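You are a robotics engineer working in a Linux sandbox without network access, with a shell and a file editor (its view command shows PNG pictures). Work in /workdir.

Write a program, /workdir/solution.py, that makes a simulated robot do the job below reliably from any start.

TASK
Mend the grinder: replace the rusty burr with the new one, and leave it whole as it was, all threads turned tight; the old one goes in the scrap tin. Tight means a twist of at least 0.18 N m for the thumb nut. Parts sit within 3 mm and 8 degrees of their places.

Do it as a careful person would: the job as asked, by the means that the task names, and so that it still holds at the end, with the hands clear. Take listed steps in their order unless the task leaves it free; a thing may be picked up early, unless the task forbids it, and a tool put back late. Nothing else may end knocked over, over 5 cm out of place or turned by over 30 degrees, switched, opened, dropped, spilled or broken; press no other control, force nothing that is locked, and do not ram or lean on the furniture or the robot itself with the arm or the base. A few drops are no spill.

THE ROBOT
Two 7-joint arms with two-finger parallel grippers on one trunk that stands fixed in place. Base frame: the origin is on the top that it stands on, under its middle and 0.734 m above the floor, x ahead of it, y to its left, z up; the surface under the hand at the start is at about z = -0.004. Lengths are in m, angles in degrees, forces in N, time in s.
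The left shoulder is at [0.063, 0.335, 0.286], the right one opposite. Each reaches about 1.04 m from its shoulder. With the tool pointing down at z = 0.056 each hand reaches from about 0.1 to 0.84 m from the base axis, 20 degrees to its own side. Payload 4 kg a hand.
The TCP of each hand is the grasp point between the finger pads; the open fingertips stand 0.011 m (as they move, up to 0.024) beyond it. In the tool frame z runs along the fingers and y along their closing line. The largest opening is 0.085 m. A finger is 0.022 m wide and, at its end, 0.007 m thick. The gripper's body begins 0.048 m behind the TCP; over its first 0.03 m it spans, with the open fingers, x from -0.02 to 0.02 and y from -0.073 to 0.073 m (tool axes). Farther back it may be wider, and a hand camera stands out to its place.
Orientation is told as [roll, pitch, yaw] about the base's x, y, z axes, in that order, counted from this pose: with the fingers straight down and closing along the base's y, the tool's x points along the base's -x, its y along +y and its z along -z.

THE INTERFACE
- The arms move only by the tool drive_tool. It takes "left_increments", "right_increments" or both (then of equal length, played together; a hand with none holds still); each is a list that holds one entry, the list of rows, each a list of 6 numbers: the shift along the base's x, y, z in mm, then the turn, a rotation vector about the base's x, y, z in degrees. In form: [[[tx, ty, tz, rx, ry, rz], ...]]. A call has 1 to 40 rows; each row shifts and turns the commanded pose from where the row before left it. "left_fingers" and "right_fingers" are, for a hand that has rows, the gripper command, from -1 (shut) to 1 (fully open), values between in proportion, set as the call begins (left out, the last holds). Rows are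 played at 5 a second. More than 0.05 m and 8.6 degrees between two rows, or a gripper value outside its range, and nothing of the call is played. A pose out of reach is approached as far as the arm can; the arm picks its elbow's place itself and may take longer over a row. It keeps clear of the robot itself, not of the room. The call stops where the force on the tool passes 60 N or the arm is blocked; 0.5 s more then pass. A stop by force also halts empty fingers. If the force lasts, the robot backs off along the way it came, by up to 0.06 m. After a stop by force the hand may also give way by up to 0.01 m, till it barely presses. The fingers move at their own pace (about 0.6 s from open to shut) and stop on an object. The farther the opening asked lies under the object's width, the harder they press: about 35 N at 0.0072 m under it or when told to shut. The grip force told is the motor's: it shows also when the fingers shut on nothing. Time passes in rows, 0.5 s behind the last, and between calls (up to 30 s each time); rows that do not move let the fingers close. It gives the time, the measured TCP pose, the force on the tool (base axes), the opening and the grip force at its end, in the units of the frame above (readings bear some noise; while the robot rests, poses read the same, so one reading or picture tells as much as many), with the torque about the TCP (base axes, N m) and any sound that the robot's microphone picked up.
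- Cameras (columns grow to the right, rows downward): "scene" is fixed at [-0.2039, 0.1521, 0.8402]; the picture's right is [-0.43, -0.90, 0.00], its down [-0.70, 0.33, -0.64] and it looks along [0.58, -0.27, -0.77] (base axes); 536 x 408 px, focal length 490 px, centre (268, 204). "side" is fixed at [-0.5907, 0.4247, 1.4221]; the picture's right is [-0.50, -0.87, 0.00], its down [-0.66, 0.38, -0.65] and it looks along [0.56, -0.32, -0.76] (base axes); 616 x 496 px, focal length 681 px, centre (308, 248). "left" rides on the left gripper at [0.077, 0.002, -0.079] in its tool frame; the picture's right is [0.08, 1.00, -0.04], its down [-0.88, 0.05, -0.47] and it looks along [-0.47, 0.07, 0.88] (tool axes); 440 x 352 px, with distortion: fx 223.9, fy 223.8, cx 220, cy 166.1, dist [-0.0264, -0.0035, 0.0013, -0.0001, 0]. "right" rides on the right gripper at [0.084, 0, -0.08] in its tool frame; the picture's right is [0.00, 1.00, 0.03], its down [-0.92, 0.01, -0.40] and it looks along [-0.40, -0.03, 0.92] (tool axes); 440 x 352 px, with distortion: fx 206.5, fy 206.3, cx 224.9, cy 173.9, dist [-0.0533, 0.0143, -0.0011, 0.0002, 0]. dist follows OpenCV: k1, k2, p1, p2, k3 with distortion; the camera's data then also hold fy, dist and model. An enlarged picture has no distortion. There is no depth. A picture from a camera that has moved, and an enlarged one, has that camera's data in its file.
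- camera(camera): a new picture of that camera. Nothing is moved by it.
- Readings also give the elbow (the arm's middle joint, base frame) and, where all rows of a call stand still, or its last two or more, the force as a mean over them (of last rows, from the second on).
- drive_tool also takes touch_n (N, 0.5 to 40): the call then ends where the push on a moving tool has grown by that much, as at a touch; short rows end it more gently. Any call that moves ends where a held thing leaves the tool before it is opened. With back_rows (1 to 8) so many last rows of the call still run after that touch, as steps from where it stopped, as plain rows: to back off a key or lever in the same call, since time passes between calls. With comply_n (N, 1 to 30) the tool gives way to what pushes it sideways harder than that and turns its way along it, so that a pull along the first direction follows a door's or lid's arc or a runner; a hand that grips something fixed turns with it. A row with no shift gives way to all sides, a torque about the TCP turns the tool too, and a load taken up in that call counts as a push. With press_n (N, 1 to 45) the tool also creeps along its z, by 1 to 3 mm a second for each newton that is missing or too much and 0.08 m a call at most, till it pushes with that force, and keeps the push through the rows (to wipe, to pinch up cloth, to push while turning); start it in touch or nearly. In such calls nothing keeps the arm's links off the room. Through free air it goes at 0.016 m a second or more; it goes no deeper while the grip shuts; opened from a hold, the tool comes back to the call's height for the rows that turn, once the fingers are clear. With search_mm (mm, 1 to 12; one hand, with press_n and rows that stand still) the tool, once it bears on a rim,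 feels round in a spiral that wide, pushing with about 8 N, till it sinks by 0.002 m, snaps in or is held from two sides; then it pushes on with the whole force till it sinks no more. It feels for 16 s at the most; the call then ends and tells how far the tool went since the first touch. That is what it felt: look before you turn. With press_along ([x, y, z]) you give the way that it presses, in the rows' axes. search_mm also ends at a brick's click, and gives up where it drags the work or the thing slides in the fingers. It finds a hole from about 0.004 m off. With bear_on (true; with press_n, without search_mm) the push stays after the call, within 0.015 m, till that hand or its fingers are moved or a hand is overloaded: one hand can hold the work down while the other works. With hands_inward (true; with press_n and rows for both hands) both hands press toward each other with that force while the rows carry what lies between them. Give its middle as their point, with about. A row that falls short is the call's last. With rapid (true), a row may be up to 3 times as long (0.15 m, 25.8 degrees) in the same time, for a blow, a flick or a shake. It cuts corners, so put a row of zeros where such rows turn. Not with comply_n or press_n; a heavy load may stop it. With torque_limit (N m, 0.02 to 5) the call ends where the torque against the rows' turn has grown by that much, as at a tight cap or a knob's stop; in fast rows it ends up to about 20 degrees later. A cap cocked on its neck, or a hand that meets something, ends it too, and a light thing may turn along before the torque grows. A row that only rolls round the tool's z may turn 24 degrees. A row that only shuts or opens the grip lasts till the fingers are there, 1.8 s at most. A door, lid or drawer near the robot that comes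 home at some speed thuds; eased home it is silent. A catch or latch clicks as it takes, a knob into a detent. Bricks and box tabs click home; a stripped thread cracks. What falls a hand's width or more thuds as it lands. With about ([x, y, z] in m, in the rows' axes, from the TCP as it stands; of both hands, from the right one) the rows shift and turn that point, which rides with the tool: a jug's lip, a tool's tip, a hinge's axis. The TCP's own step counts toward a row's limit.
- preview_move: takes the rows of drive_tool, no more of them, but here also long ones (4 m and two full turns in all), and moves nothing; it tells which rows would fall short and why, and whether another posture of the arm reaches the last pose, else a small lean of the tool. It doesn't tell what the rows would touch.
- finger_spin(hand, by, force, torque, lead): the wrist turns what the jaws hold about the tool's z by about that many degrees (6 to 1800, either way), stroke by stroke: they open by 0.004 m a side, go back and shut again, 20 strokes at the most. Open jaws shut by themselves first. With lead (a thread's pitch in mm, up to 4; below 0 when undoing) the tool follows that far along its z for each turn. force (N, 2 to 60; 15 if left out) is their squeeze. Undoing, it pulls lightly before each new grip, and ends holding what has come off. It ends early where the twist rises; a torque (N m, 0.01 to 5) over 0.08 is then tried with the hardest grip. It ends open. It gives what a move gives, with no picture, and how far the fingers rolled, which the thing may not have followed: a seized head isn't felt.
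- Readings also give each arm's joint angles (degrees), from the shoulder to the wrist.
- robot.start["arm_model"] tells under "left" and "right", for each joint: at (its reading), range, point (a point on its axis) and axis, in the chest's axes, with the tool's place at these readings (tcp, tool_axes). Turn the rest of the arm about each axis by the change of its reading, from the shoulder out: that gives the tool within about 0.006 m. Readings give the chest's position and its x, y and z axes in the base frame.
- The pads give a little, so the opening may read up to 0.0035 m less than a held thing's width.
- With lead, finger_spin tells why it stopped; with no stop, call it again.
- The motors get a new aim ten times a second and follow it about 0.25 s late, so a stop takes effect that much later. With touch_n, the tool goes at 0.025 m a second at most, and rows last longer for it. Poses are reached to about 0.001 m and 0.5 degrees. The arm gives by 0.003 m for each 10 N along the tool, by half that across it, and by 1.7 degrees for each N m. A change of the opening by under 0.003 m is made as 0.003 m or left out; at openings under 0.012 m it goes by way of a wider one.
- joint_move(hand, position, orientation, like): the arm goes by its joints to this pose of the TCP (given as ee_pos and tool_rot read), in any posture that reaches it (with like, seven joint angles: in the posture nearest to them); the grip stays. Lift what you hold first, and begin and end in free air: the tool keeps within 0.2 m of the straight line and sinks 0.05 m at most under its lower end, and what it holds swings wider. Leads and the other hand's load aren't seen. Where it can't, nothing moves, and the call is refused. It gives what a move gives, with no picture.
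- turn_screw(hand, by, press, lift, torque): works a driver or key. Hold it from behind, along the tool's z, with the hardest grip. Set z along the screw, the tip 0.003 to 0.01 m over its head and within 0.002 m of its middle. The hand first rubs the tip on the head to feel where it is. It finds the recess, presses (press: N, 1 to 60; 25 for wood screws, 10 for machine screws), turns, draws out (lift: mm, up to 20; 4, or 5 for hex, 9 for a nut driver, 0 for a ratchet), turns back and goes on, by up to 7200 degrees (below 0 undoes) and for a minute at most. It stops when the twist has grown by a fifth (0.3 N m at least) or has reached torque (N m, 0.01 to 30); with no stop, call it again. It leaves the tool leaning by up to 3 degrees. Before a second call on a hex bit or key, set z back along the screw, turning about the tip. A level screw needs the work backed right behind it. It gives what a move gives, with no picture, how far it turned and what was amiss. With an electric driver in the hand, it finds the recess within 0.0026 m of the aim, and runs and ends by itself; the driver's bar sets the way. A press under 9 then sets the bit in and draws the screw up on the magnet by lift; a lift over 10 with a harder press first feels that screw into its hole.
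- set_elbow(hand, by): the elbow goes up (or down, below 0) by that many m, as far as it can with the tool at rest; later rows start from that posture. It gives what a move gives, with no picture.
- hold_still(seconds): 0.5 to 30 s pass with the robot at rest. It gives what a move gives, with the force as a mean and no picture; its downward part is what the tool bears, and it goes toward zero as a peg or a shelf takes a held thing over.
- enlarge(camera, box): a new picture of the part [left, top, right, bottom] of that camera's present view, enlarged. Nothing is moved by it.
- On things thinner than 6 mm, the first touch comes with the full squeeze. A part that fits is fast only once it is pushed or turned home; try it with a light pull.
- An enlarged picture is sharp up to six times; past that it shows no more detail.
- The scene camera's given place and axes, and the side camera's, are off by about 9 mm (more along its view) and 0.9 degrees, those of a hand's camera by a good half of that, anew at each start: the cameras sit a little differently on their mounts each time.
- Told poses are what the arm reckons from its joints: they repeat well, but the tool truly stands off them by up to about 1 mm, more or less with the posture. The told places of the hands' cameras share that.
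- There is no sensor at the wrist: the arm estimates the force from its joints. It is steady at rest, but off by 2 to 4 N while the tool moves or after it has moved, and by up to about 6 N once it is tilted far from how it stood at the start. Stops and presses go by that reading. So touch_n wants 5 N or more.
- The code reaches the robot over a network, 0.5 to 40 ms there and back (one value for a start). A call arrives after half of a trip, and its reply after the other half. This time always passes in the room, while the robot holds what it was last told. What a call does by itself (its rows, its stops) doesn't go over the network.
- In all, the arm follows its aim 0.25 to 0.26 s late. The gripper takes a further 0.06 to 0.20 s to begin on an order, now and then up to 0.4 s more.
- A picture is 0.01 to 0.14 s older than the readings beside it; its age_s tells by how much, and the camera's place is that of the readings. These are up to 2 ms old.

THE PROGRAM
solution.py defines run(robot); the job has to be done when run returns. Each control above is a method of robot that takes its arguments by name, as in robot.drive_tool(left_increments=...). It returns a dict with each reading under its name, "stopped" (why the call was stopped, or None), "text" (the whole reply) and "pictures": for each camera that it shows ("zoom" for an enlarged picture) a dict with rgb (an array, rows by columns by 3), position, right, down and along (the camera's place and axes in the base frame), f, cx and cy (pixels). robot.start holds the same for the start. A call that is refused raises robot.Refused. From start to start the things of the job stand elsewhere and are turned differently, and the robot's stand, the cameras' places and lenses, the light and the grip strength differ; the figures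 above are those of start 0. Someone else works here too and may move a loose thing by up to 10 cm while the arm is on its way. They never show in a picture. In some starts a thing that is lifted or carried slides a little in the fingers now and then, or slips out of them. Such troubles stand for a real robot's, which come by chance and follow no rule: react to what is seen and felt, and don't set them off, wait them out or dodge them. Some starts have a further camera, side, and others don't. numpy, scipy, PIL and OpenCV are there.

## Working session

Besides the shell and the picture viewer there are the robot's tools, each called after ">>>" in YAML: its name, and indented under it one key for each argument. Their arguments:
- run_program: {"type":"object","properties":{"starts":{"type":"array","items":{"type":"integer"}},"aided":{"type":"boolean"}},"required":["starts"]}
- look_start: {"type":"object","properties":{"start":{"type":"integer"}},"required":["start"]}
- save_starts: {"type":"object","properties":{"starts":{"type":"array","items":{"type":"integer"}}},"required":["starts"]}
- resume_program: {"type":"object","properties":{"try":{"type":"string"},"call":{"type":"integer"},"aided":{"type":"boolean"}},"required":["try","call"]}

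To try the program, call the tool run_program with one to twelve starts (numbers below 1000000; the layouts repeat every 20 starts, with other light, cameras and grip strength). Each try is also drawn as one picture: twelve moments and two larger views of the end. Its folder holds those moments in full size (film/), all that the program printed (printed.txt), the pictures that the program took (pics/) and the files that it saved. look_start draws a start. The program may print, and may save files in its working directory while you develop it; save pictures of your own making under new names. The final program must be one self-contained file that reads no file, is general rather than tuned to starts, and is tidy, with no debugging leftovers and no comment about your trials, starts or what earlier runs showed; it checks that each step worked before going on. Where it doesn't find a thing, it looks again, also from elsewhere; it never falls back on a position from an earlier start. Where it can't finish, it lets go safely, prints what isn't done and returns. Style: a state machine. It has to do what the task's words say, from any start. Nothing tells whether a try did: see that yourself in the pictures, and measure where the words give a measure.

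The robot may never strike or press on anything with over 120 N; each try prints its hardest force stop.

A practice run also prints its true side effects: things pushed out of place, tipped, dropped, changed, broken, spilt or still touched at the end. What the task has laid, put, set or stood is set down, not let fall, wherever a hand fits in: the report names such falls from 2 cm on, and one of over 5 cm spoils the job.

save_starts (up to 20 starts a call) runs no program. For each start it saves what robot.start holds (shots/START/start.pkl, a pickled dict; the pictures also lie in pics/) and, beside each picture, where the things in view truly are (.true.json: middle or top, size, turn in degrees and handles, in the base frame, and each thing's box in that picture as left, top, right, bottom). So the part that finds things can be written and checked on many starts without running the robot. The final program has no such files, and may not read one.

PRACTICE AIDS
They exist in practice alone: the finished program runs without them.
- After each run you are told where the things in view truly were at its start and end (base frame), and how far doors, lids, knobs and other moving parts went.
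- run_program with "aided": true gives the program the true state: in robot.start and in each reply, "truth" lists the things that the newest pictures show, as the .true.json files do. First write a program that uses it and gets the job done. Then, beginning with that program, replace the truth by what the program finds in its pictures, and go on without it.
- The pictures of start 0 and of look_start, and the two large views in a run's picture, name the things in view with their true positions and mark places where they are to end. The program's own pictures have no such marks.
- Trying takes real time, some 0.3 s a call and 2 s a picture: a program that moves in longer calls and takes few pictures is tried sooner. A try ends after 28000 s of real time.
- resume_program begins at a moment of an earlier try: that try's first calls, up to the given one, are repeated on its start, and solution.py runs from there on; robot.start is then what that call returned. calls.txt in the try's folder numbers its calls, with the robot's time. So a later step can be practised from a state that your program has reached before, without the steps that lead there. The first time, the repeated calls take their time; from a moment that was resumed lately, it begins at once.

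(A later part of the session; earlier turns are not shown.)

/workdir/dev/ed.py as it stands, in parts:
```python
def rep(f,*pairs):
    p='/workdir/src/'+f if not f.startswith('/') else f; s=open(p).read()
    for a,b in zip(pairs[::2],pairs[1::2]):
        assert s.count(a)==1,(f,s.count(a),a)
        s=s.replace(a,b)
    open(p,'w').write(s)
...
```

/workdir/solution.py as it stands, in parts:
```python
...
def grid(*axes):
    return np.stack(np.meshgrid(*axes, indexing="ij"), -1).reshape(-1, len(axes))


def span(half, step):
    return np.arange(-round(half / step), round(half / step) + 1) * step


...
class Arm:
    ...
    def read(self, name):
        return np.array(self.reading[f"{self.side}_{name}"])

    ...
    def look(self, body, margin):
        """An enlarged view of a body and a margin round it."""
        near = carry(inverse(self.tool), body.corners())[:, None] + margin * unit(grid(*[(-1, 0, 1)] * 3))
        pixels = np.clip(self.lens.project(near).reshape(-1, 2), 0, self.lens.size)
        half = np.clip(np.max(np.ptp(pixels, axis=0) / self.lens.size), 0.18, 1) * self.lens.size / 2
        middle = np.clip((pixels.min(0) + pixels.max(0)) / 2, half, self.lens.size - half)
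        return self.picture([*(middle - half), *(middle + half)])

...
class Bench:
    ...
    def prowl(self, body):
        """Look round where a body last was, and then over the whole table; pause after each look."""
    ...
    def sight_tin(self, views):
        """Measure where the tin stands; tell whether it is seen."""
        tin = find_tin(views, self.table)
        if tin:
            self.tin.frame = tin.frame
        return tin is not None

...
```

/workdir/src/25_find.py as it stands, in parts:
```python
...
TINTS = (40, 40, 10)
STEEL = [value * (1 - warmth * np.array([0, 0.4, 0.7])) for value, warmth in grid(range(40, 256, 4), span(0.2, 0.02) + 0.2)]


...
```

```bash
cd /workdir && cat src/50_job.py
```

```text
# ---------------------------------------------------------------- the bench

# Places to look over the table from, for the left hand: x, y, z, yaw and pitch.
LOOKOUTS = (((0.47, 0.22, 0.43, 180, 28), (0.42, 0.20, 0.42, 180, 0), (0.18, 0.06, 0.43, 145, 0)),
            ((0.36, 0.42, 0.42, 195, 15), (0.62, 0.06, 0.40, 165, 35), (0.30, 0.00, 0.42, 110, 10)))
HOVER = 0.055
TIN_FLOOR = 0.004
COLLAR = 0.0075  # the height of the ring round the shaft on the grinder's case


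class Bench:
    """What is where, and how the hands get there and see it.  One arm works while the other is idle."""

    def __init__(self, robot):
        self.robot = robot
        self.arm, self.idle = Arm(robot, "left"), Arm(robot, "right")
        self.parts = self.nut, self.crank, self.hopper, self.old, self.new = grinder_parts()
        self.new.place, self.new.palettes = "table", [palette(np.array(STEEL))]
        self.views, self.backdrop = [], 0.0
        self.base, self.case = Body(BASE, pose()), Body(CASE, pose())
        self.known, self.tin, self.table = [Limb(STAND, pose())], None, -0.005
        self.grasp, self.stroke, self.visited = None, None, []

    # what is where

    @property
    def held(self):
        return next((part for part in self.parts if part.place == "hand"), None)

    @property
    def held_frame(self):
        return self.arm.tool @ inverse(self.grasp.tool)

    def holding(self):
        """Whether the fingers are on the held part: not shut on nothing, nor on the shaft."""
        over_shaft = norm((carry(self.arm.tool, Z * PAD) - self.base.at)[:2]) < 0.018
        return self.held is not None and self.arm.opening > (self.grasp.width - 0.0035 if over_shaft else 0.002)

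    def load(self):
        """Points of the held part, in the tool frame."""
        return self.held.moved(inverse(self.grasp.tool)).corners()[::3] if self.held else ()

    def grinder(self):
        return [self.base, self.case, *(part for part in self.parts if part.place == "grinder")]

    def seat(self, part):
        return upright(self.base.at + Z * part.seat * part.scale, part.seat_yaw)

    def over_seat(self, part):
        return (self.held_frame if part is self.held else part.frame)[2, 3] - self.seat(part)[2, 3]

    def clearing(self, part):
        """How far a part rises from its seat till it is off the shaft."""
        return (SHAFT_TOP - part.seat) * part.scale

    def hover(self, part):
        return max(HOVER, self.clearing(part) - 0.02) if part.place == "grinder" else HOVER

    def floor(self, at):
        """The place that lies under a point, and its height."""
        if self.case.holds(np.r_[at[:2], self.case.top - 0.01]):
            return "case", self.case.top + COLLAR * (norm((at - self.base.at)[:2]) < 0.032)
        if self.tin.holds(np.r_[at[:2], self.tin.middle[2]]):
            return "tin", self.table + TIN_FLOOR
        return "table", self.table

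    def obstacles(self, *without):
        without = [*without, *(part for part in self.parts if part.place in ("hand", "lost"))]
        return [body for body in self.known if body not in without] + self.idle.bodies()

    def hiding(self, body):
        """What may stand between a hand's camera and a body."""
        others = [other for other in self.grinder() if other is not body and other in self.known]
        return others + [self.held.moved(self.held_frame)] if self.held not in (None, body) else others

    def stand_grinder(self, hopper):
        """Place the whole grinder by its hopper."""
        for body in (self.base, self.case, *self.parts):
            body.scale = hopper.scale
        self.base.frame = upright(hopper.at - Z * self.hopper.seat * hopper.scale, self.crank.seat_yaw)
        self.case.frame = self.base.frame
        for part in self.grinder()[2:]:
            part.frame = self.seat(part)

    # getting about

    def park(self):
        """Take the working arm up and out to its own side, and unwind it."""
        arm = self.arm
        arm.follow(straight(arm.aim, shifted(arm.aim, Z * (arm.home - arm.aim)[2, 3]), 0.015))
        try:
            arm.stow()
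        except self.robot.Refused:
            arm.follow(arm.route(arm.home, self.obstacles(), self.load()))
            arm.stow()

    def travel(self, goal):
        if self.arm.tangled:
            self.park()
        self.arm.travel(goal, self.obstacles(), self.load())

    def reach(self, goal):
        """Travel to a pose if there is a way; tell whether there is."""
        with contextlib.suppress(NoWay):
            self.travel(goal)
            return True
        return False

    def use(self, arm):
        """Put the working arm away if it is the other one's turn."""
        if arm is not self.arm:
            self.travel(self.arm.home)
            self.arm, self.idle = self.idle, self.arm

    def use_better(self, merit, enough):
        """Change arms if the working one's merit is not enough and the other's is greater."""
        if merit(self.arm) < enough:
            self.use(max((self.arm, self.idle), key=merit))

    def stand_off(self, goal, back):
        """Go near a pose: so far short of it that the camera sees past the load what lies under it."""
        level = upright((0, 0, 0), heading(goal))
        tools = [shifted(goal, carry(level, [back * part, aside, 0]))
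                 for part in (1, 0.5, 0) for aside in (-0.03, 0.03)]
        merits = self.arm.merit(tools, 0, self.arm.opening, self.obstacles(*self.grinder()))
        self.travel(tools[np.minimum(merits, 0.3).argmax()])

    def best_view(self, arm, body, yaws=span(150, 15), pitch=0.0, height=0.09):
        """The best of these tool poses to see a body from, and its merit."""
        top = np.r_[body.middle[:2], body.top + height]
        tools = [tool_pose(top, arm.easy_yaw(top) + yaw, pitch) for yaw in yaws]
        merits = arm.merit(tools, 0, 0.085, self.obstacles())
        return tools[merits.argmax()], merits.max()

    def visit(self, body):
        """Bring a camera close over a body; tell whether one gets there."""
        for pitch, height in ((20, 0.04), (0, 0.05), (20, 0.10), (0, 0.15)):
            for arm in (self.arm, self.idle):
                tool, merit = self.best_view(arm, body, pitch=pitch, height=height)
                if merit > 0.1:
                    self.use(arm)
                    arm.jaws(0.085)
                    if self.reach(tool):
                        return True
        return False

    def access(self, arm, part, place, tools, opening):
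        """The merit of each tool pose for taking a part from a place or for putting it there."""
        rise = max(self.clearing(part) + 0.015, HOVER) if place == "grinder" else HOVER
        near = {"grinder": self.grinder(), "case": [self.case], "tin": [self.tin]}.get(place, [])
        return arm.merit(tools, rise, opening, self.obstacles(part, *near))

    def best_grasp(self, arm, part, goal):
        """The grasp that best serves for taking the part and for putting it down, and its merit."""
        if part.fallen:
            worths, grasps = zip((0, part.grasp(0)), *part.turn_overs(self.floor(part.middle)[1]))
        else:
            grasps = [part.grasp(yaw) for yaw in part.yaws]
        tools, opening = np.array([grasp.tool for grasp in grasps]), grasps[-1].opening
        take = self.access(arm, part, part.place, part.frame @ tools, opening)
        if part.fallen:
            merits = np.sqrt(np.clip(take / 0.6, 0, 1)) * worths
        elif goal == "table":
            merits = take
        else:
            put = self.access(arm, part, goal, (self.tin.frame if goal == "tin" else self.seat(part)) @ tools, opening)
            merits = np.minimum(take, np.maximum(put if part.period else put.max(), 0.01)) + 0.01 * take
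        return grasps[merits.argmax()], merits.max()

    def best_put(self, at, place):
        """The best pose for the held part to be set down in at a point, and its merit."""
        arm, grasp = self.arm, self.grasp
        frames = np.array([upright(at, yaw) @ grasp.rest for yaw in range(0, 360, 15)])
        merits = np.min([self.access(arm, self.held, place, frames @ tool, grasp.opening)
                         for tool in (grasp.tool, grasp.tool @ grasp.retreat)], 0)
        if place == "table":
            gaps = arm.room(frames @ grasp.tool, grasp.opening, self.obstacles(), self.load())
            merits = np.minimum(merits, (gaps - 0.01) / 0.04)
        if tilt_of(grasp.rest) > 30:
            next_grasps = [[tool_pose(at + Z * 0.04, bearing(way * frame[:3, 2]), pitch) for frame in frames]
                           for way, pitch in ((-1, -30), (1, 50))]
            regrasp = np.max([self.access(arm, self.held, place, tools, grasp.opening) for tools in next_grasps], 0)
            merits = np.minimum(merits, np.maximum(regrasp, 0.1 * merits))
        return frames[merits.argmax()], merits.max()

    def free_spot(self, shared):
        """A pose for the held part on clear table among the other things, if need be in reach of both arms."""
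        bodies, arms = self.obstacles(), (self.arm, self.idle)[:1 + shared]
        feet = np.vstack([body.corners()[body.corners()[:, 2] < 0.02] for body in bodies if body in self.known])
        table = cv2.convexHull(feet[:, :2].astype(np.float32))
        spots = self.base.at + grid(span(0.45, 0.02), span(0.45, 0.02), [0])
        inside = np.array([cv2.pointPolygonTest(table, spot[:2].tolist(), True) for spot in spots])
        gap = np.min([body.distance(spots + Z * up) for body in bodies for up in (0.01, 0.16)], 0)
        stretch = np.max([abs(norm((spots - arm.shoulder)[:, :2]) - 0.48) for arm in arms], 0)
        cost = (norm(spots - self.base.at) + 4 * np.maximum(stretch, 0.1) - 6 * np.minimum(gap, 0.11)
                - 2 * np.minimum(inside, 0.08) + 9 * (inside < 0.03))
        found = []
        for spot in spots[np.argsort(cost)[:180:3]]:
            found.append(self.best_put(spot, "table"))
            if found[-1][1] > 0.7:
                break
        frame, merit = max(found, key=lambda entry: entry[1])
        if merit <= 0:
            raise Trouble(f"there is no room to put the {self.held.name} down")
        return frame

    def best_stroke(self):
        """The least and the greatest yaw between which the hand can turn the nut freely."""
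        for half, least, length in ((100, 0.25, 120), (140, 0.25, 60), (140, 0, 30), (140, -0.25, 30)):
            yaws = self.arm.easy_yaw(self.base.at) + span(half, 10)
            grasps = [self.nut.grasp(yaw) for yaw in yaws]
            tools = [upright(self.seat(self.nut)[:3, 3]) @ grasp.tool for grasp in grasps]
            merits = self.access(self.arm, self.nut, "grinder", tools, grasps[0].opening)
            runs = [[yaw for yaw, _ in run]
                    for clear, run in itertools.groupby(zip(yaws, merits), lambda entry: entry[1] > least) if clear]
            longest = max(runs, key=len, default=[0])
            if longest[-1] - longest[0] > length - 1:
                return longest[0], longest[-1]
        raise Trouble("there is no room to turn the nut")

    # seeing

    def tour(self, lookouts):
        """Take each hand in turn to the lookouts; pause at each."""
        for arm in (self.arm, self.idle):
            self.use(arm)
            for *at, yaw, pitch in lookouts:
                if self.reach(tool_pose(arm.mirror * at, arm.mirror[1] * yaw, pitch)):
                    yield arm

    def prowl(self, body):
        """Look round where a body last was, and then over the whole table; pause after each look."""
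        for yaws, height in (((0, -30, 30, -60, 60), 0.24), ((-90, -60, -120), 0.30), ((90, 60, 120), 0.30)):
            tool, merit = self.best_view(self.arm, body, yaws, 5, self.table + height - body.top)
            if merit > 0 and self.reach(tool):
                yield self.arm.look_round()
        if not self.held:
            for arm in self.tour(LOOKOUTS[0] + LOOKOUTS[1]):
                yield arm.look_round()

    def candidates(self, views, body, foot, scales=(1,)):
        """Where in the views the body may stand with its foot at that height, the likeliest first."""
        found, distinct = [], []
        for view in views:
            edges = np.clip(np.hypot(*view.slopes) / (8 * view.grain) - 1, 0, 3) * view.free_of(self.obstacles())
            for spot in hot_spots(view, edges / 2, foot + 0.65 * (body.top - body.bottom), 0.7 * body.radius, 6):
                for scale in scales:
                    trial = Body(body.shape, upright([*spot[:2], foot]), body.scale * scale)
                    found.append((view.slide(trial, 0.6 * body.radius), trial))
        for score, trial in sorted(found, key=lambda entry: -entry[0]):
            if score > 0.2 and all(norm(trial.at - other.at) > 0.03 for other in distinct):
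                distinct.append(trial)
        return distinct[:4]

    def likeness(self, view, part):
        """For each pixel, how likely it is from its colour to belong to a part."""
        own = np.mean(part.palettes, 0)
        return (own / (own + self.backdrop + palette(view.colours) + 1e-4))[tints(view.colours)]

    def recognise(self, part, at, half, lies):
        """How a part best lies near a point: gives it, the share of its edges that are seen, and its contrast."""
        at, others, found = np.r_[at[:2], self.floor(at)[1]], self.hiding(part), []
        view = self.arm.look(Body([Bar((0, 0, 0), (0, 0, part.radius / MM))], pose(at)), part.radius + half)
        likeness, free = self.likeness(view, part), view.free_of(self.obstacles(self.tin, self.case, self.base))
        for lie in lies:
            body = view.best_of(part.lying(at, lie), half, others)
            share = view.fit(body, np.diag([0.002, 0.002, MM]), np.diag([1.5, 1.5, 4]), others)
            colour = contrast(likeness, view.covered([body]), free)
            found.append((share + colour + 0.08 * (lie in part.lies), body, share, colour))
        return max(found, key=lambda entry: entry[0])[1:]

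    def find_on_shaft(self, part):
        seen = part.moved(shifted(self.seat(part), Z * self.clearing(part)))
        if norm((part.at - seen.at)[:2]) > 0.09 or not self.first_visit(seen):
            return False
        seen.frame, others = shifted(self.seat(part), Z * 0.011), self.hiding(part)
        view = self.arm.look(seen, 0.025)
        trials = [seen.moved(seen.frame @ upright((0, 0, 0), yaw)) for yaw in span(part.period / 2, 4)]
        seen = view.best_of(trials, 0.013, others, [Z])
        share = view.fit(seen, np.diag([0.3 * MM, 0.3 * MM, 0.002]), np.diag([2, 2, 3]), others)
        if share > LIKELY and norm((seen.at - self.base.at)[:2]) < 0.004:
            part.place, part.frame = "grinder", upright(seen.at, yaw_of(seen.frame))
        return part.place == "grinder"

    def likely_spots(self, views, part):
        """Places on the table, in the tin and on the grinder's case that have a part's colours."""
        spots, up, radius = [], 0.4 * part.radius, min(0.7 * part.radius, 0.025)
        for view in views:
            likeness = self.likeness(view, part) * view.free_of(self.obstacles(self.tin, self.case, self.base))
            spots += hot_spots(view, likeness * view.free_of([self.case, self.base]), self.table + up, radius, 3)
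            spots += [spot for spot in hot_spots(view, likeness, self.case.top + up, radius, 3)
                      if self.floor(spot)[0] == "case"][:2]
        return [spot for n, spot in enumerate(spots) if all(norm(spot - other) > 0.02 for other in spots[:n])]

    def first_visit(self, body):
        """Visit a body, unless its spot has been tried in vain before; tell whether the camera is there."""
        if any(norm(body.middle - spot) < 0.015 for spot in self.visited) or not self.visit(body):
            return False
        self.visited.append(body.middle)
        return True

    def find_loose(self, part):
        """Look for a part, whether it stands, lies or leans on something."""
        for views in self.prowl(part):
            found = [self.recognise(part, spot, 0.8 * part.radius, part.lies)
                     for spot in self.likely_spots(views, part)]
            for guess, _, colour in sorted(found, key=lambda entry: -sum(entry[1:])):
                if colour > DISTINCT and self.first_visit(guess):
                    half = 0.007 + 0.4 * part.radius
                    body, share, colour = self.recognise(part, guess.middle, half, part.lies + part.leans)
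                    if share > LIKELY and colour > DISTINCT and share + colour > SURE:
                        part.place = self.floor(body.middle)[0]
                        part.settle(body.frame)
                        return True
        self.visited.clear()
        return False

    def sight(self, body, half=0.006, loose=0.5 * MM, lean=0.0, yaws=(0,)):
        """Measure a body that should be near its pose; give the pose found, or None."""
        view, others = self.arm.look(body, half + 0.008), self.hiding(body)
        trials = [body.moved(turned(body.frame, Z * yaw, body.at)) for yaw in yaws]
        seen = view.best_of(trials, half, others, (X, Y, Z) if loose > MM else (X, Y))
        share = view.fit(seen, np.diag([0.002, 0.002, loose]), np.diag([lean, lean, 3 * (len(yaws) > 1)]), others)
        if share <= LIKELY:
            return None
        if body in self.parts:
            body.learn_colours(view, seen.frame)
        return seen.frame

    def sight_part(self, part, half=0.006):
        """Measure a part that should be near its pose; tell whether it is."""
        on_shaft = part.place == "grinder"
        frame = self.sight(part, half, loose=0.002 if on_shaft and part is self.nut else 0.5 * MM,
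                           lean=3 * (part.fallen or on_shaft and part is self.crank),
                           yaws=span(12 * (part.fallen or part.period > 0), 3))
        if frame is not None:
            part.settle(frame)
        return frame is not None

    def sight_grinder(self):
        """Measure where the shaft stands, by the hopper or else by the bare base."""
        marker = self.hopper if self.hopper.place == "grinder" else self.base
        for half in (0.006, 0.03, 0.1):
            frame = self.sight(marker, half)
            if frame is not None:
                break
        else:
            raise Trouble("the grinder is not to be seen")
        by = (frame[:3, 3] - marker.at) * [1, 1, 0]
        for body in self.grinder():
            body.frame = shifted(body.frame, by)
        if norm(by) > 0.008:
            raise Trouble("the grinder has moved")

    def sight_tin(self, views):
        """Measure where the tin stands; tell whether it is seen."""
        tin = find_tin(views, self.table)
        if tin:
            self.tin.frame = tin.frame
        return tin is not None

    def in_tin(self, part):
        """Whether the tin's red floor is seen all round a part."""
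        view = self.arm.look(part, 0.02)
        ring = np.r_[part.middle[:2], part.bottom] + [0.027 * turn(Z, yaw)[:, 0] for yaw in range(0, 360, 10)]
        covered, shown = view.sample(view.covered([part, *view.fingers]), ring)
        clear = shown & (covered == 0)
        return view.sample(redness(view), ring)[0][clear].sum() > 0.6 * clear.sum()

    def sight_in_hand(self):
        """Measure how the held part sits in the fingers: much as before, unless it has clearly slid.
        Tell whether it is seen."""
        part, tool = self.held, self.arm.tool
        (ahead, across, along), pads = tool[:3, :3].T, carry(tool, Z * PAD)
        view, others, found = self.arm.look(part.moved(self.held_frame), 0.014), self.hiding(part), []
        for lean, half, doubt in ((0, 1.5 * MM, 0), (18, 0.008, 0.1)):
            trials = [part.moved(turned(self.held_frame, across * angle, pads)) for angle in span(lean, 3)]
            seen = view.best_of(trials, half, others, (0.4 * ahead, Z))
            turns = [0.15 * ahead, 50 * part.radius * across, 3 * (part.period > 0) * seen.frame[:3, 2]]
            share = view.fit(seen, 0.5 * MM * np.array([ahead, 0.5 * across, along]), turns, others)
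            found.append((share - doubt, seen))
        share, seen = max(found, key=lambda entry: entry[0])
        if share > LIKELY:
            self.grasp.tool = inverse(seen.frame) @ tool
            part.learn_colours(view, seen.frame)
        return share > LIKELY

    def calibrate(self, body, sized=True):
        """Look at a body from several sides, to correct the working hand's camera."""
        arm, views, left = self.arm, [], np.array([90, 75, 105, 60, 120, 45])
        arm.jaws(0.085)
        for yaws, pitch, height in (((0, -15, 15, -45, 45), 0, 0.17), (-left, 0, 0.10),
                                    ((0, -15, 15, -45, 45, -90, 90), 28, 0.12), (left, 0, 0.10), (left, 0, 0.15)):
            for yaw in yaws:
                tool, merit = self.best_view(arm, body, [yaw], pitch, height)
                if merit > 0.15 and self.reach(tool):
                    views.append(arm.look(body, 0.03))
                    break
        mark = Z * 0.7 * body.moved(pose()).top / body.scale
        arm.calibrated = len(views) > 2 and calibrate(views, body, mark, sized) < MM
        if not arm.calibrated:
            arm.fix[:] = 0
        return arm.calibrated
```

```bash
cd /workdir && cat src/60_states.py
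```

```text
# ---------------------------------------------------------------- the state machine

TIGHT = 0.18  # N m


class Job(Bench):
    """Each state is a method that returns the next one.  steps lists the parts and where they have to go."""

    def __init__(self, robot):
        super().__init__(robot)
        self.steps = [(self.nut, "table"), (self.crank, "table"), (self.hopper, "table"), (self.old, "tin"),
                      (self.new, "grinder"), (self.hopper, "grinder"), (self.crank, "grinder"), (self.nut, "grinder")]
        self.setbacks = self.effort = 0

    def run(self):
        state = self.start
        while state:
            try:
                state = state()
            except (Trouble, ValueError, self.robot.Refused) as trouble:
                print("Setback:", trouble)
                self.setbacks += 1
                state = self.recover
            self.effort += 1
            if state and (self.setbacks > 10 or self.effort > 90):
                state = self.give_up

    @property
    def part(self):
        return self.steps[0][0]

    @property
    def goal(self):
        return self.steps[0][1]

    def start(self):
        for _ in range(2):
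            self.arm, self.idle = self.idle, self.arm
            self.arm.jaws(0.085)
            self.park()
        return self.survey

    def survey(self):
        """Look over the table, and find the leaflet and the tin."""
        for arm in self.tour(LOOKOUTS[self.setbacks % 2]):
            self.views += arm.look_round()
            arm.white[:] = white_of([view for view in self.views if view.white is arm.white])
        self.backdrop = np.mean([palette(view.colours) for view in self.views], 0)
        leaflet, self.tin = find_leaflet(self.views, self.table), find_tin(self.views, self.table)
        self.known[1:] = [body for body in (leaflet, self.tin) if body]
        if not self.tin:
            raise Trouble("the scrap tin is not to be seen")
        return self.measure

    def measure(self):
        """Measure the grinder closely, and with it the table's height and the hand's camera; find the new burr."""
        for hopper in self.candidates(self.views, self.hopper, self.table + self.hopper.seat, (0.95, 1, 1.05)):
            self.stand_grinder(hopper)
            self.use_better(lambda arm: self.best_grasp(arm, self.hopper, "table")[1], 0.9)
            if self.calibrate(hopper, sized=False):
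                break
        else:
            raise Trouble("the grinder is not to be seen")
        self.stand_grinder(hopper)
        self.table = self.base.at[2]
        view, others = self.arm.look(self.nut, 0.085), [self.nut, self.hopper]
        for part in (self.crank, self.hopper):
            trials = [part.moved(upright(part.at, yaw)) for yaw in span(part.period / 2, 2)]
            part.frame = view.best_of(trials, MM, others).frame
            if self.arm.look(part, 0.012).fit(part, np.eye(3) * MM, np.eye(3) * 2, others) < LIKELY:
                raise Trouble(f"the {part.name} is not to be seen")
            part.seat_yaw, others = yaw_of(part.frame), [self.nut, self.crank]
        self.stand_grinder(hopper)
        self.known += self.grinder()
        burrs = self.candidates(self.views, self.new, self.table)
        self.new.frame, self.new.place = (burrs[0].frame, "table") if burrs else (self.tin.frame, "lost")
        if burrs:
            sharpest = max(self.views, key=lambda view: view.match(self.new, np.zeros((1, 3)), MM)[0])
            self.new.learn_colours(sharpest, self.new.frame)
        self.known.append(self.new)
        return self.approach

    def approach(self):
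        """Bring the better placed hand over the next part, and see just where that is."""
        part = self.part
        if part.place == "lost":
            return self.search
        self.use_better(lambda arm: self.best_grasp(arm, part, self.goal)[1], 0.3)
        for body in (self.hopper, part):
            if not self.arm.calibrated and body.place != "lost" and self.best_view(self.arm, body)[1] > 0.2:
                self.calibrate(body.moved(body.frame))
        if not self.arm.calibrated:
            part.place = part.place if part.place == "grinder" else "lost"
            raise Trouble(f"the {self.arm.side} hand's camera could not be checked")
        self.grasp, merit = self.best_grasp(self.arm, part, self.goal)
        if merit <= 0:
            return self.postpone
        if part is self.nut and part.place == "grinder":
            self.stroke = self.best_stroke()
            self.grasp = part.grasp(self.stroke[0] - yaw_of(part.frame))
        self.arm.jaws(self.grasp.opening)
        self.travel(shifted(part.frame @ self.grasp.tool, Z * self.hover(part)))
        if part.place != "grinder":
            return self.grip if self.sight_part(part, 0.018) else self.search
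        self.sight_grinder()
        self.sight_part(part)
        return self.grip

    def search(self):
        """Look for a part that is not where it was."""
        part = self.part
        part.place = "lost"
        if self.find_on_shaft(part):
            return self.approach
        return self.next_step if self.find_loose(part) else self.postpone

    def postpone(self):
        """A part cannot be seen or reached: take the next one off first, as it may lie in or under that."""
        name = self.part.name
        if self.part.place == "grinder":
            raise Trouble(f"the {name} is out of reach")
        self.part.place = "lost"
        if self.goal == "grinder" or self.steps[1][0].place != "grinder":
            raise Trouble(f"the {name} cannot be seen or reached")
        self.steps[:2] = self.steps[1], self.steps[0]
        return self.approach

    def grip(self):
        arm, part = self.arm, self.part
        if part.place == "grinder" and part is not self.nut:
            raised = self.over_seat(part) * (self.over_seat(part) > 0.005)
            part.frame = upright(self.seat(part)[:3, 3] + Z * raised, yaw_of(part.frame))
        goal = part.frame @ self.grasp.tool
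        arm.move(shifted(goal, Z * (arm.tool - goal)[2, 3]))
        if arm.feel(goal, 0.03, 9):
            if (arm.tool - goal)[2, 3] > 0.004:
                raise Trouble(f"the fingers met something on their way to the {part.name}")
            arm.rise(MM)
        self.close()
        self.visited.clear()
        self.grasp.tool = inverse(part.frame) @ arm.tool
        if part is self.nut and part.place == "grinder":
            return self.unscrew
        part.place = "hand"
        return self.lift

    def close(self):
        self.arm.jaws(0)
        if abs(self.arm.opening - self.grasp.width) > 0.003:
            raise Trouble(f"the fingers missed the {self.part.name}")

    def unscrew(self):
        """Turn the nut off stroke by stroke, till it follows a light pull."""
        arm, (low, high) = self.arm, self.stroke
        turns = max(0, self.over_seat(self.nut) / THREAD_PITCH)
        start = shifted(arm.aim, -Z * THREAD_PITCH * turns)
        while turns < 16:
            arm.roll(high - low, THREAD_PITCH * (high - low) / 360)
            turns += (high - low) / 360
            arm.jaws(self.grasp.opening)
            arm.roll(low - high)
            goal = shifted(start, Z * THREAD_PITCH * min(turns, 6))
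            arm.move(goal)
            self.close()
            if turns > 6.3:
                arm.feel(shifted(goal, Z * 0.005), MM)
                if (arm.tool - goal)[2, 3] > 0.0025:
                    self.nut.place = "hand"
                    return self.lift
        raise Trouble("the thumb nut does not come off")

    def lift(self):
        """Raise the part straight up, clear of the shaft if it is on it."""
        part = self.part.moved(self.held_frame)
        on_shaft = norm((part.at - self.base.at)[:2]) < 0.03
        height = self.base.top + 0.015 if on_shaft else self.floor(part.middle)[1] + 0.04
        self.arm.rise(max(height - part.bottom, 0), touch_n=10)
        if not self.holding():
            raise Trouble(f"the {self.part.name} left the fingers")
        stands = tilt_of(self.grasp.rest) == 0 and not self.part.fallen
        sits_well = stands and self.sight_in_hand() and self.setbacks % 3 < 2
        return self.mount if self.goal == "grinder" and sits_well else self.set_down

    def set_down(self):
        """Stand the part in the tin, or else on the table."""
        arm, part, place = self.arm, self.part, "table"
        if self.goal == "tin" and not part.fallen:
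            frame, merit = self.best_put(self.tin.at, "tin")
            if merit > 0:
                self.stand_off(shifted(frame @ self.grasp.tool, Z * 0.08), 0.07)
                if not self.sight_tin([arm.look(self.tin, 0.06)]) and not any(map(self.sight_tin, self.prowl(self.tin))):
                    raise Trouble("the scrap tin is not to be seen")
                frame, merit = self.best_put(self.tin.at + Z * TIN_FLOOR, "tin")
                place = "tin" if merit > 0 else "table"
        if place == "table":
            frame = self.free_spot(shared=self.goal != "table")
        self.travel(shifted(frame @ self.grasp.tool, Z * 0.045))
        self.sight_in_hand()
        goal = frame @ self.grasp.tool
        touched = arm.feel(shifted(goal, Z * 0.012), 0.03, 9) or arm.feel(shifted(goal, -Z * 0.015))
        if not touched or not self.holding() or (arm.tool - goal)[2, 3] > 0.012:
            raise Trouble(f"the {part.name} did not come down on the {place}")
        self.let_go(place)
        return self.check

    def let_go(self, place):
        arm, part, frame = self.arm, self.part, self.held_frame
        if tilt_of(frame) < 30:
            frame = upright(frame[:3, 3], yaw_of(frame))
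        part.place, part.frame = place, frame
        if place != "grinder":
            part.frame = shifted(frame, Z * (self.floor(part.middle)[1] - part.bottom))
        if abs(arm.aim[2, 1]) > 0.3:  # the lower finger needs room to open
            arm.rise(0.006)
        arm.jaws(self.grasp.opening)
        clear = arm.aim @ self.grasp.retreat
        arm.go(straight(arm.aim, clear, 0.015) + straight(clear, shifted(clear, Z * self.hover(part)), 0.015))

    def mount(self):
        """Lower the part over the shaft, down to its seat."""
        arm, part = self.arm, self.part
        if part is self.nut:
            self.stroke = self.best_stroke()
            part.seat_yaw = self.stroke[1] - heading(self.grasp.tool)
        elif not part.period:
            part.seat_yaw = yaw_of(self.best_put(self.seat(part)[:3, 3], "grinder")[0])

        def over(height):
            return shifted(self.seat(part), Z * height) @ self.grasp.tool

        if self.access(arm, part, "grinder", [over(0)], self.grasp.opening)[0] <= 0:
            return self.set_down
        clear = self.clearing(part)
        self.stand_off(over(clear + 0.025), 0.04)
        self.sight_grinder()
        arm.move(over(clear + 0.025))
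        arm.move(over(clear + 0.012))
        if not self.sight_in_hand():
            return self.set_down
        arm.move(over(clear + 0.004), 0.005)
        goal = over(-0.005)
        for attempt in range(6):
            arm.feel(goal, 0.003)
            if not self.holding():
                raise Trouble(f"the {part.name} left the fingers")
            if self.over_seat(part) < {self.nut: 0.009, self.crank: 0.005}.get(part, 0.0035):
                break
            if attempt % 2:
                arm.drive(REST, press_n=8, search_mm=3, press_along=[0, 0, -1])
                goal = shifted(goal, (arm.tool - goal)[:3, 3] * [0.8, 0.8, 0])
            else:
                arm.move(shifted(goal, Z * ((arm.tool - goal)[2, 3] + 0.003)))
        else:
            raise Trouble(f"the {part.name} does not go down the shaft")
        if part is self.nut:
            return self.start_thread
        self.let_go("grinder")
        return self.check

    def start_thread(self):
        """Give the nut its first stroke, about its own axis, before letting go of it."""
        arm, nut, (low, high) = self.arm, self.nut, self.stroke
        nut.frame, pressed = upright(self.held_frame[:3, 3]), shifted(arm.aim, -Z * MM)
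        stopped = arm.follow([turned(pressed, -Z * angle, nut.at) for angle in np.arange(0, high - low, 8)])
        nut.place = "grinder"
        if stopped:
            raise Trouble(stopped)
        arm.jaws(self.grasp.opening)
        arm.move(nut.frame @ nut.grasp(low).tool)
        return self.screw_on

    def screw_on(self):
        """Turn the nut down with a light grip, stroke by stroke, till it is seen to go no lower."""
        arm, nut, (low, high) = self.arm, self.nut, self.stroke
        feed, heights = THREAD_PITCH * (high - low) / 360, []
        recent = int(1.2 * THREAD_PITCH / feed) + 1
        while len(heights) * feed < 0.012:
            arm.roll((high - heading(arm.aim) + 30) % 360 - 30)
            if not self.sight_part(nut, 0.002):
                raise Trouble("the thumb nut is not on the shaft")
            heights.append(self.over_seat(nut))
            arm.move(upright(nut.at) @ nut.grasp(high).tool)
            if len(heights) > recent and heights[-1] < 0.002 and heights[-1 - recent] - heights[-1] < recent * feed / 2:
                return self.tighten
            if len(heights) * feed > 0.005 and min(heights) > max(heights[0] - 0.0015, 0.002):
                break
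            arm.jaws(self.grasp.width - 0.004)
            arm.roll(low - high, -feed)
            arm.jaws(self.grasp.opening)
        raise Trouble("the thumb nut does not run down its thread")

    def tighten(self):
        """Twist the nut with the hardest grip.  The twist that it took is what goes when the fingers open."""
        arm, (low, high), twists = self.arm, self.stroke, [0.0]
        for _ in range(int(min(high - low, 120) / 8)):
            self.close()
            arm.roll(-8)
            loaded = arm.twist
            arm.jaws(self.grasp.opening)
            twists.append(loaded - arm.twist)
            if sorted(twists)[-2] > 1.4 * TIGHT:
                break
        if sorted(twists)[-2] < 1.1 * TIGHT:
            return self.screw_on
        arm.rise(HOVER)
        return self.check

    def check(self):
        """See that the part is where it was put."""
        part = self.part
        if not self.sight_part(part, 0.006 if part.place == "grinder" else 0.012):
            return self.search
        if part.place == "tin" and not self.in_tin(part):
            part.place = "table"
        if part.place == "grinder":
            askew = part.period and abs(wrap(yaw_of(part.frame) - part.seat_yaw)) > 5
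            if askew or self.over_seat(part) > 0.006:
                raise Trouble(f"the {part.name} does not sit in its place")
        return self.next_step

    def next_step(self):
        part = self.part
        if part.place == self.goal and (part.place == "tin" or not part.fallen):
            self.steps.pop(0)
            self.setbacks = self.effort = 0
        elif self.setbacks % 3 == 2:
            self.setbacks += 1
        return self.approach if self.steps else self.finish

    def recover(self):
        """After a setback: draw the hand clear, and take the step up again from where things are."""
        self.arm.drive(REST)
        if not self.steps:
            return None
        if self.new not in self.known:
            return self.start
        if self.holding():
            return self.lift
        if self.held:
            self.part.frame = self.held_frame
        if self.held or self.setbacks % 3 == 0 and self.part.palettes:
            self.part.place = "lost"
        self.withdraw()
        return self.approach

    def withdraw(self):
        """Open the fingers, once they no longer pull on the shaft, and raise the hand."""
        arm = self.arm
        if 0.002 < arm.opening < 0.012:
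            arm.feel(shifted(arm.aim, -Z * 0.12), 0.004, 7)
        arm.jaws(max(arm.opening, self.grasp.opening) if self.grasp else 0.085)
        arm.follow(straight(arm.aim, shifted(arm.aim, Z * np.clip(0.27 - arm.tool[2, 3], 0, 0.12)), 0.02))

    def finish(self):
        print("The grinder is mended.")
        self.travel(self.arm.home)

    def give_up(self):
        """Put down what is held, where it meets a support, and tell what is left."""
        print("Not done:", "; ".join(f"{part.name} to the {goal}" for part, goal in self.steps))
        with contextlib.suppress(Trouble, ValueError, self.robot.Refused):
            if self.holding():
                self.lift()
                self.travel(shifted(self.free_spot(shared=False) @ self.grasp.tool, Z * 0.045))
        with contextlib.suppress(self.robot.Refused):
            if self.holding():
                self.arm.feel(shifted(self.arm.aim, Z * (self.table - self.arm.aim[2, 3])), 0.005)
            self.withdraw()


def run(robot):
    Job(robot).run()
```

```bash
cd /workdir && cat dev/hooks.py && cat dev/build.py && cat dev/flow.py && cat dev/moved.py && awk 'length>120 {print FILENAME": "FNR": "length}' src/*.py
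```

```text
# ======== development hooks (not part of the final program)
import time as _time, pickle as _pickle, traceback as _tb, os as _os
np.set_printoptions(precision=1, suppress=True, linewidth=250)
_LOG=open('log.txt','w'); _T={}; _K={}; _N=[0]; _t=[0.0]; _JOB=[None]
_os.makedirs('fits',exist_ok=True); _os.makedirs('state',exist_ok=True)
def _log(*a): print('%3d %5.0f'%(_N[0],_t[0]),*a,file=_LOG,flush=True)
class _Robot:
    def __init__(s,r): s.r=r; s.start=r.start; s.Refused=r.Refused; s.upd(r.start)
    def upd(s,o):
        for t in o.get('truth') or []: _T[t['name']]=dict(t,n=_N[0])
    def __getattr__(s,name):
        def call(**kw):
            _N[0]+=1
            o=getattr(s.r,name)(**kw); s.upd(o); _t[0]=o.get('time',_t[0])
            if name not in ('enlarge','camera','preview_move'):
                h=kw.get('hand') or ('left' if 'left_increments' in kw else 'right')
                extra=[x for x in o['text'].split('\n') if not x.startswith(('time','left_','right_','chest','left joints','right joints'))]
                opts={k:(round(v,2) if isinstance(v,float) else v) for k,v in kw.items() if 'increments' not in k and k not in('hand','like','position','orientation')}
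                _log('   .',name[:5],h[0],len(kw.get(h+'_increments',[[]])[0]),opts or '',np.array(o[h+'_ee_pos'])*1000,o[h+'_tool_rot'],'F',o[h+'_contact_force'],'Mz',o[h+'_ft_torque'][2],'w %.1f'%(o[h+'_gripper_width']*1000),o[h+'_finger_force'],'q',np.array(o[h+'_joint angles']).astype(int),extra or '')
                if 'heard' in o['text']: _log('HEARD',extra)
            return o
        return call
_NAMES={id(NUT):['thumb nut'],id(CRANK):['grinder crank'],id(HOPPER):['brass hopper'],id(BURR):['burr','rusty burr'],id(BASE):['grinder base']}
_fit=View.fit
def _fit2(self,body,shifts,turns=(),others=()):
    import inspect
    share=_fit(self,body,shifts,turns,others); who=inspect.stack()[1].function
    if who=='calibrate': return share
    c=body.moved(pose()).corners(); mid=(c.min(0)+c.max(0))/2
    if body.shape is BASE: mid[2]=c.max(0)[2]/2
    mid=carry(body.frame,mid); names=_NAMES.get(id(body.shape),['?']); ts=[_T[n] for n in names if n in _T]; tr=''
    if ts:
        t=min(ts,key=lambda t:norm(mid-t['centre'])); tr='ERR %s yaw %.0f tilt(true) %s%s'%((mid-t['centre'])*1000,wrap(yaw_of(body.frame)-t['yaw']),t['tilt'],'' if t['n']==_N[0] else ' stale')
        if body.shape is NUT: tr+=' nutyaw %s'%t['yaw']
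    _log('fit',who,names[0],'%.2f'%share,body.at*1000,'yaw %.1f tilt %.1f'%(yaw_of(body.frame),tilt_of(body.frame)),tr)
    im=np.ascontiguousarray(self.rgb[:,:,::-1]).copy()
    P,_=body.edges(self.eye,[*others,*self.fingers])
    for u in self.project(P): cv2.circle(im,tuple(np.clip(np.round(u*16),-1e6,1e6).astype(int).tolist()),10,(0,255,0),-1,cv2.LINE_AA,4)
    cv2.putText(im,'%d %s %.2f'%(_N[0],who,share),(4,16),0,.5,(255,255,0),1); _K[_N[0]]=k=_K.get(_N[0],-1)+1; tag='%03d'%_N[0]+('_%d'%k if k else ''); cv2.imwrite('fits/%s.jpg'%tag,im)
    _pickle.dump(dict(frame=body.frame,scale=body.scale,name=names[0],fix=self.fix.copy(),tool=_JOB[0].arm.tool,opening=_JOB[0].arm.opening,who=who,truth=dict(_T)),open('fits/%s.pkl'%tag,'wb'))
    return share
View.fit=_fit2
_cal=calibrate
def calibrate(views,body,point,sized):
    w=_cal(views,body,point,sized); _log('CAL',len(views),'worst %.2f'%(w*1000),'fix',views[0].fix[:3]*1000,np.degrees(views[0].fix[3:]),'at',body.at*1000,'s %.4f'%body.scale); return w
_SHAPES=dict(NUT=NUT,CRANK=CRANK,HOPPER=HOPPER,BURR=BURR,BASE=BASE,CASE=CASE,TIN=TIN,LEAFLET=LEAFLET,STAND=STAND)
class _P(_pickle.Pickler):
    def persistent_id(s,o):
        if isinstance(o,_Robot): return 'robot'
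        for k,v in _SHAPES.items():
            if o is v: return k
        if isinstance(o,type) and o.__name__ in ('Job','Crank','Limb','Grasp','Arm','Part','Body','View','Bar','Lathe'): return o.__name__
def _wrap_state(name):
    f=getattr(Job,name)
    def g(self,*a):
        _log('STATE',name,self.steps[0][0].name if self.steps else '',self.arm.side,'cpu %.0f'%_time.process_time())
        v,self.views=self.views,[]; _P(open('state/%03d_%s.pkl'%(_N[0],name),'wb')).dump(self); self.views=v
        try: return f(self,*a)
        except Exception as e: _log('TROUBLE',name,repr(e),[(x.name,x.lineno) for x in _tb.extract_tb(e.__traceback__)][1:]); raise
    setattr(Job,name,g)
for _n in 'start survey measure approach search grip unscrew lift set_down mount screw_on tighten check recover finish give_up postpone start_thread'.split():
    if hasattr(Job,_n): _wrap_state(_n)
_MODE=open('/workdir/dev/mode.txt').read().split(); _rng=np.random.default_rng(); _dropped=set()
_travel=Bench.travel
def _travel2(self,goal):
    if 'drop' in _MODE and self.held and len(self.steps) not in _dropped and str(len(self.steps)) in _MODE:
        _dropped.add(len(self.steps)); arm=self.arm; path=arm.route(goal,self.obstacles(),self.load())
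        if 'low' in _MODE:
            f=self.free_spot(False); g=shifted(f@self.grasp.tool,Z*.06); _travel(self,g)
            ax=g[:3,0] if self.held is self.crank else g[:3,1]; a=_rng.uniform(50,62)*(1 if self.held.pitch==0 else -1)
            arm.follow(straight(arm.aim,turned(g,ax*a,g[:3,3])))
        else:
            arm.follow(path[:_rng.integers(1,min(len(path),12))]); arm.follow(straight(arm.aim,turned(arm.aim,np.r_[_rng.normal(size=2)*7,0],arm.aim[:3,3])))
        arm.jaws(.06); arm.jaws(0); raise Trouble('TEST DROP')
    _travel(self,goal)
Bench.travel=_travel2
_next=Job.next_step
def _next2(self):
    s=_next(self)
    return None if 'end%d'%len(self.steps) in _MODE else s
Job.next_step=_next2
def run(robot):
    r=_Robot(robot); t0=_time.time(); res='/workdir/dev/resume.txt'
    if 'arm_model' not in robot.start or robot.start.get('time',1)>0.5:
        path=open(res).read().strip()
        class U(_pickle.Unpickler):
            def persistent_load(s,k): return r if k=='robot' else globals()[k]
        job=U(open(path,'rb')).load(); n,name=_os.path.basename(path)[:-4].split('_',1); _N[0]=int(n); job.start=getattr(job,name); job.known[0]=Limb(STAND,pose()); job.visited=[]; job.setbacks=job.effort=0
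    else: job=Job(r)
    _JOB[0]=job
    if 'start' in job.__dict__:
        first=job.__dict__.pop('start'); Job.start=lambda self:first
    import builtins; globals()["print"]=lambda *a,**k: builtins.print(*a,**k) if k or a[0]!="Setback:" else None
    job.run(); _log('END real %.0f'%(_time.time()-t0))
import glob,sys
src='\n\n'.join(open(f).read() for f in sorted(glob.glob('/workdir/src/*.py')))
open('/workdir/dev/main.py','w').write(src)
if len(sys.argv)>1:
    extra='' if sys.argv[1]=='final' else '\n\n'+open('/workdir/dev/'+sys.argv[1]).read()
    open('/workdir/solution.py','w').write(src+extra)
import glob,sys,re
for d in sorted(glob.glob('/workdir/runs/%s*'%sys.argv[1])):
    o=[];last=None;n=0
    for l in open(d+'/log.txt'):
        w=l.split()
        if 'STATE' in l:
            part=' '.join(w[4:-3])
            if part!=last: o.append('\n  '+part.upper()); last=part; n=0
            if w[3] in('search','postpone','give_up','finish') or (w[3] in ('set_down','mount','tighten')): n+=1; o.append(w[3][:4]+w[0]) if n<14 else 0
        elif 'TROUBLE' in l and n<14:
            m=re.search(r"(\w+)\(['\"](.*?)['\"]\) \[",l); t=(m.group(2) if m else l[20:]); t=re.sub(r'stopped in row \d+ \(\w+ hand\): ','',t); o.append('!%s:%s<%s>'%(w[0],w[3][:4],t[:22] if 'held thing' in t or 'force on' in t else t[:48]))
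    print(d.split('/')[-1],l.split()[1]+'s',' '.join(o))
import pickle,glob,sys,numpy as np
np.set_printoptions(precision=0,suppress=True)
for d in sorted(glob.glob('/workdir/runs/%s_start*'%sys.argv[1])):
    last={}
    for f in sorted(glob.glob(d+'/fits/*.pkl')):
        T=pickle.load(open(f,'rb'))['truth']
        for k in ('grinder base','scrap tin','grinder leaflet'):
            t=T.get(k)
            if not t: continue
            c=np.array(t['centre'])*1000
            if k in last and np.linalg.norm(c-last[k][0])>2: print(d[-7:],k,last[k][1],'->',t['n'],last[k][0],c)
            last[k]=(c,t['n'])
src/25_find.py: 4: 124
src/60_states.py: 191: 121
```

```bash
cd /workdir && cp -r src src_v3 && cd dev && cat ed.py && python - <<'E'
from ed import rep
import inspect
print(inspect.signature(rep))
E
```

```text
def rep(f,*pairs):
    p='/workdir/src/'+f if not f.startswith('/') else f; s=open(p).read()
    for a,b in zip(pairs[::2],pairs[1::2]):
        assert s.count(a)==1,(f,s.count(a),a)
        s=s.replace(a,b)
    open(p,'w').write(s)
def fn(f,name,new):
    import re
    p='/workdir/src/'+f; s=open(p).read()
    m=re.search(r'^( *)def '+name+r'\(.*?\n(?=\n+(?:\1(?:def |@|# |class )|\S)|\Z)',s,re.S|re.M); assert m,name
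    s=s[:m.start()]+new.lstrip('\n')+s[m.end():] if new.strip() else s[:m.start()]+s[m.end():].lstrip('\n')
    open(p,'w').write(s)
(f, *pairs)
```

```bash
cd /workdir/dev && python - <<'E'
from ed import rep
rep('25_find.py','''STEEL = [value * (1 - warmth * np.array([0, 0.4, 0.7])) for value, warmth in grid(range(40, 256, 4), span(0.2, 0.02) + 0.2)]''',
'''STEEL = [value * (1 - warmth * np.array([0, 0.4, 0.7]))
         for value, warmth in grid(range(40, 256, 4), np.linspace(0, 0.4, 21))]''')
rep('60_states.py','''                if not self.sight_tin([arm.look(self.tin, 0.06)]) and not any(map(self.sight_tin, self.prowl(self.tin))):
''','''                looks = itertools.chain([[arm.look(self.tin, 0.06)]], self.prowl(self.tin))
                if not any(map(self.sight_tin, looks)):
''')
E
cd /workdir && echo none > dev/mode.txt && python dev/build.py hooks.py && python -c "import ast;ast.parse(open('solution.py').read())"
```

```text
(no output)
```

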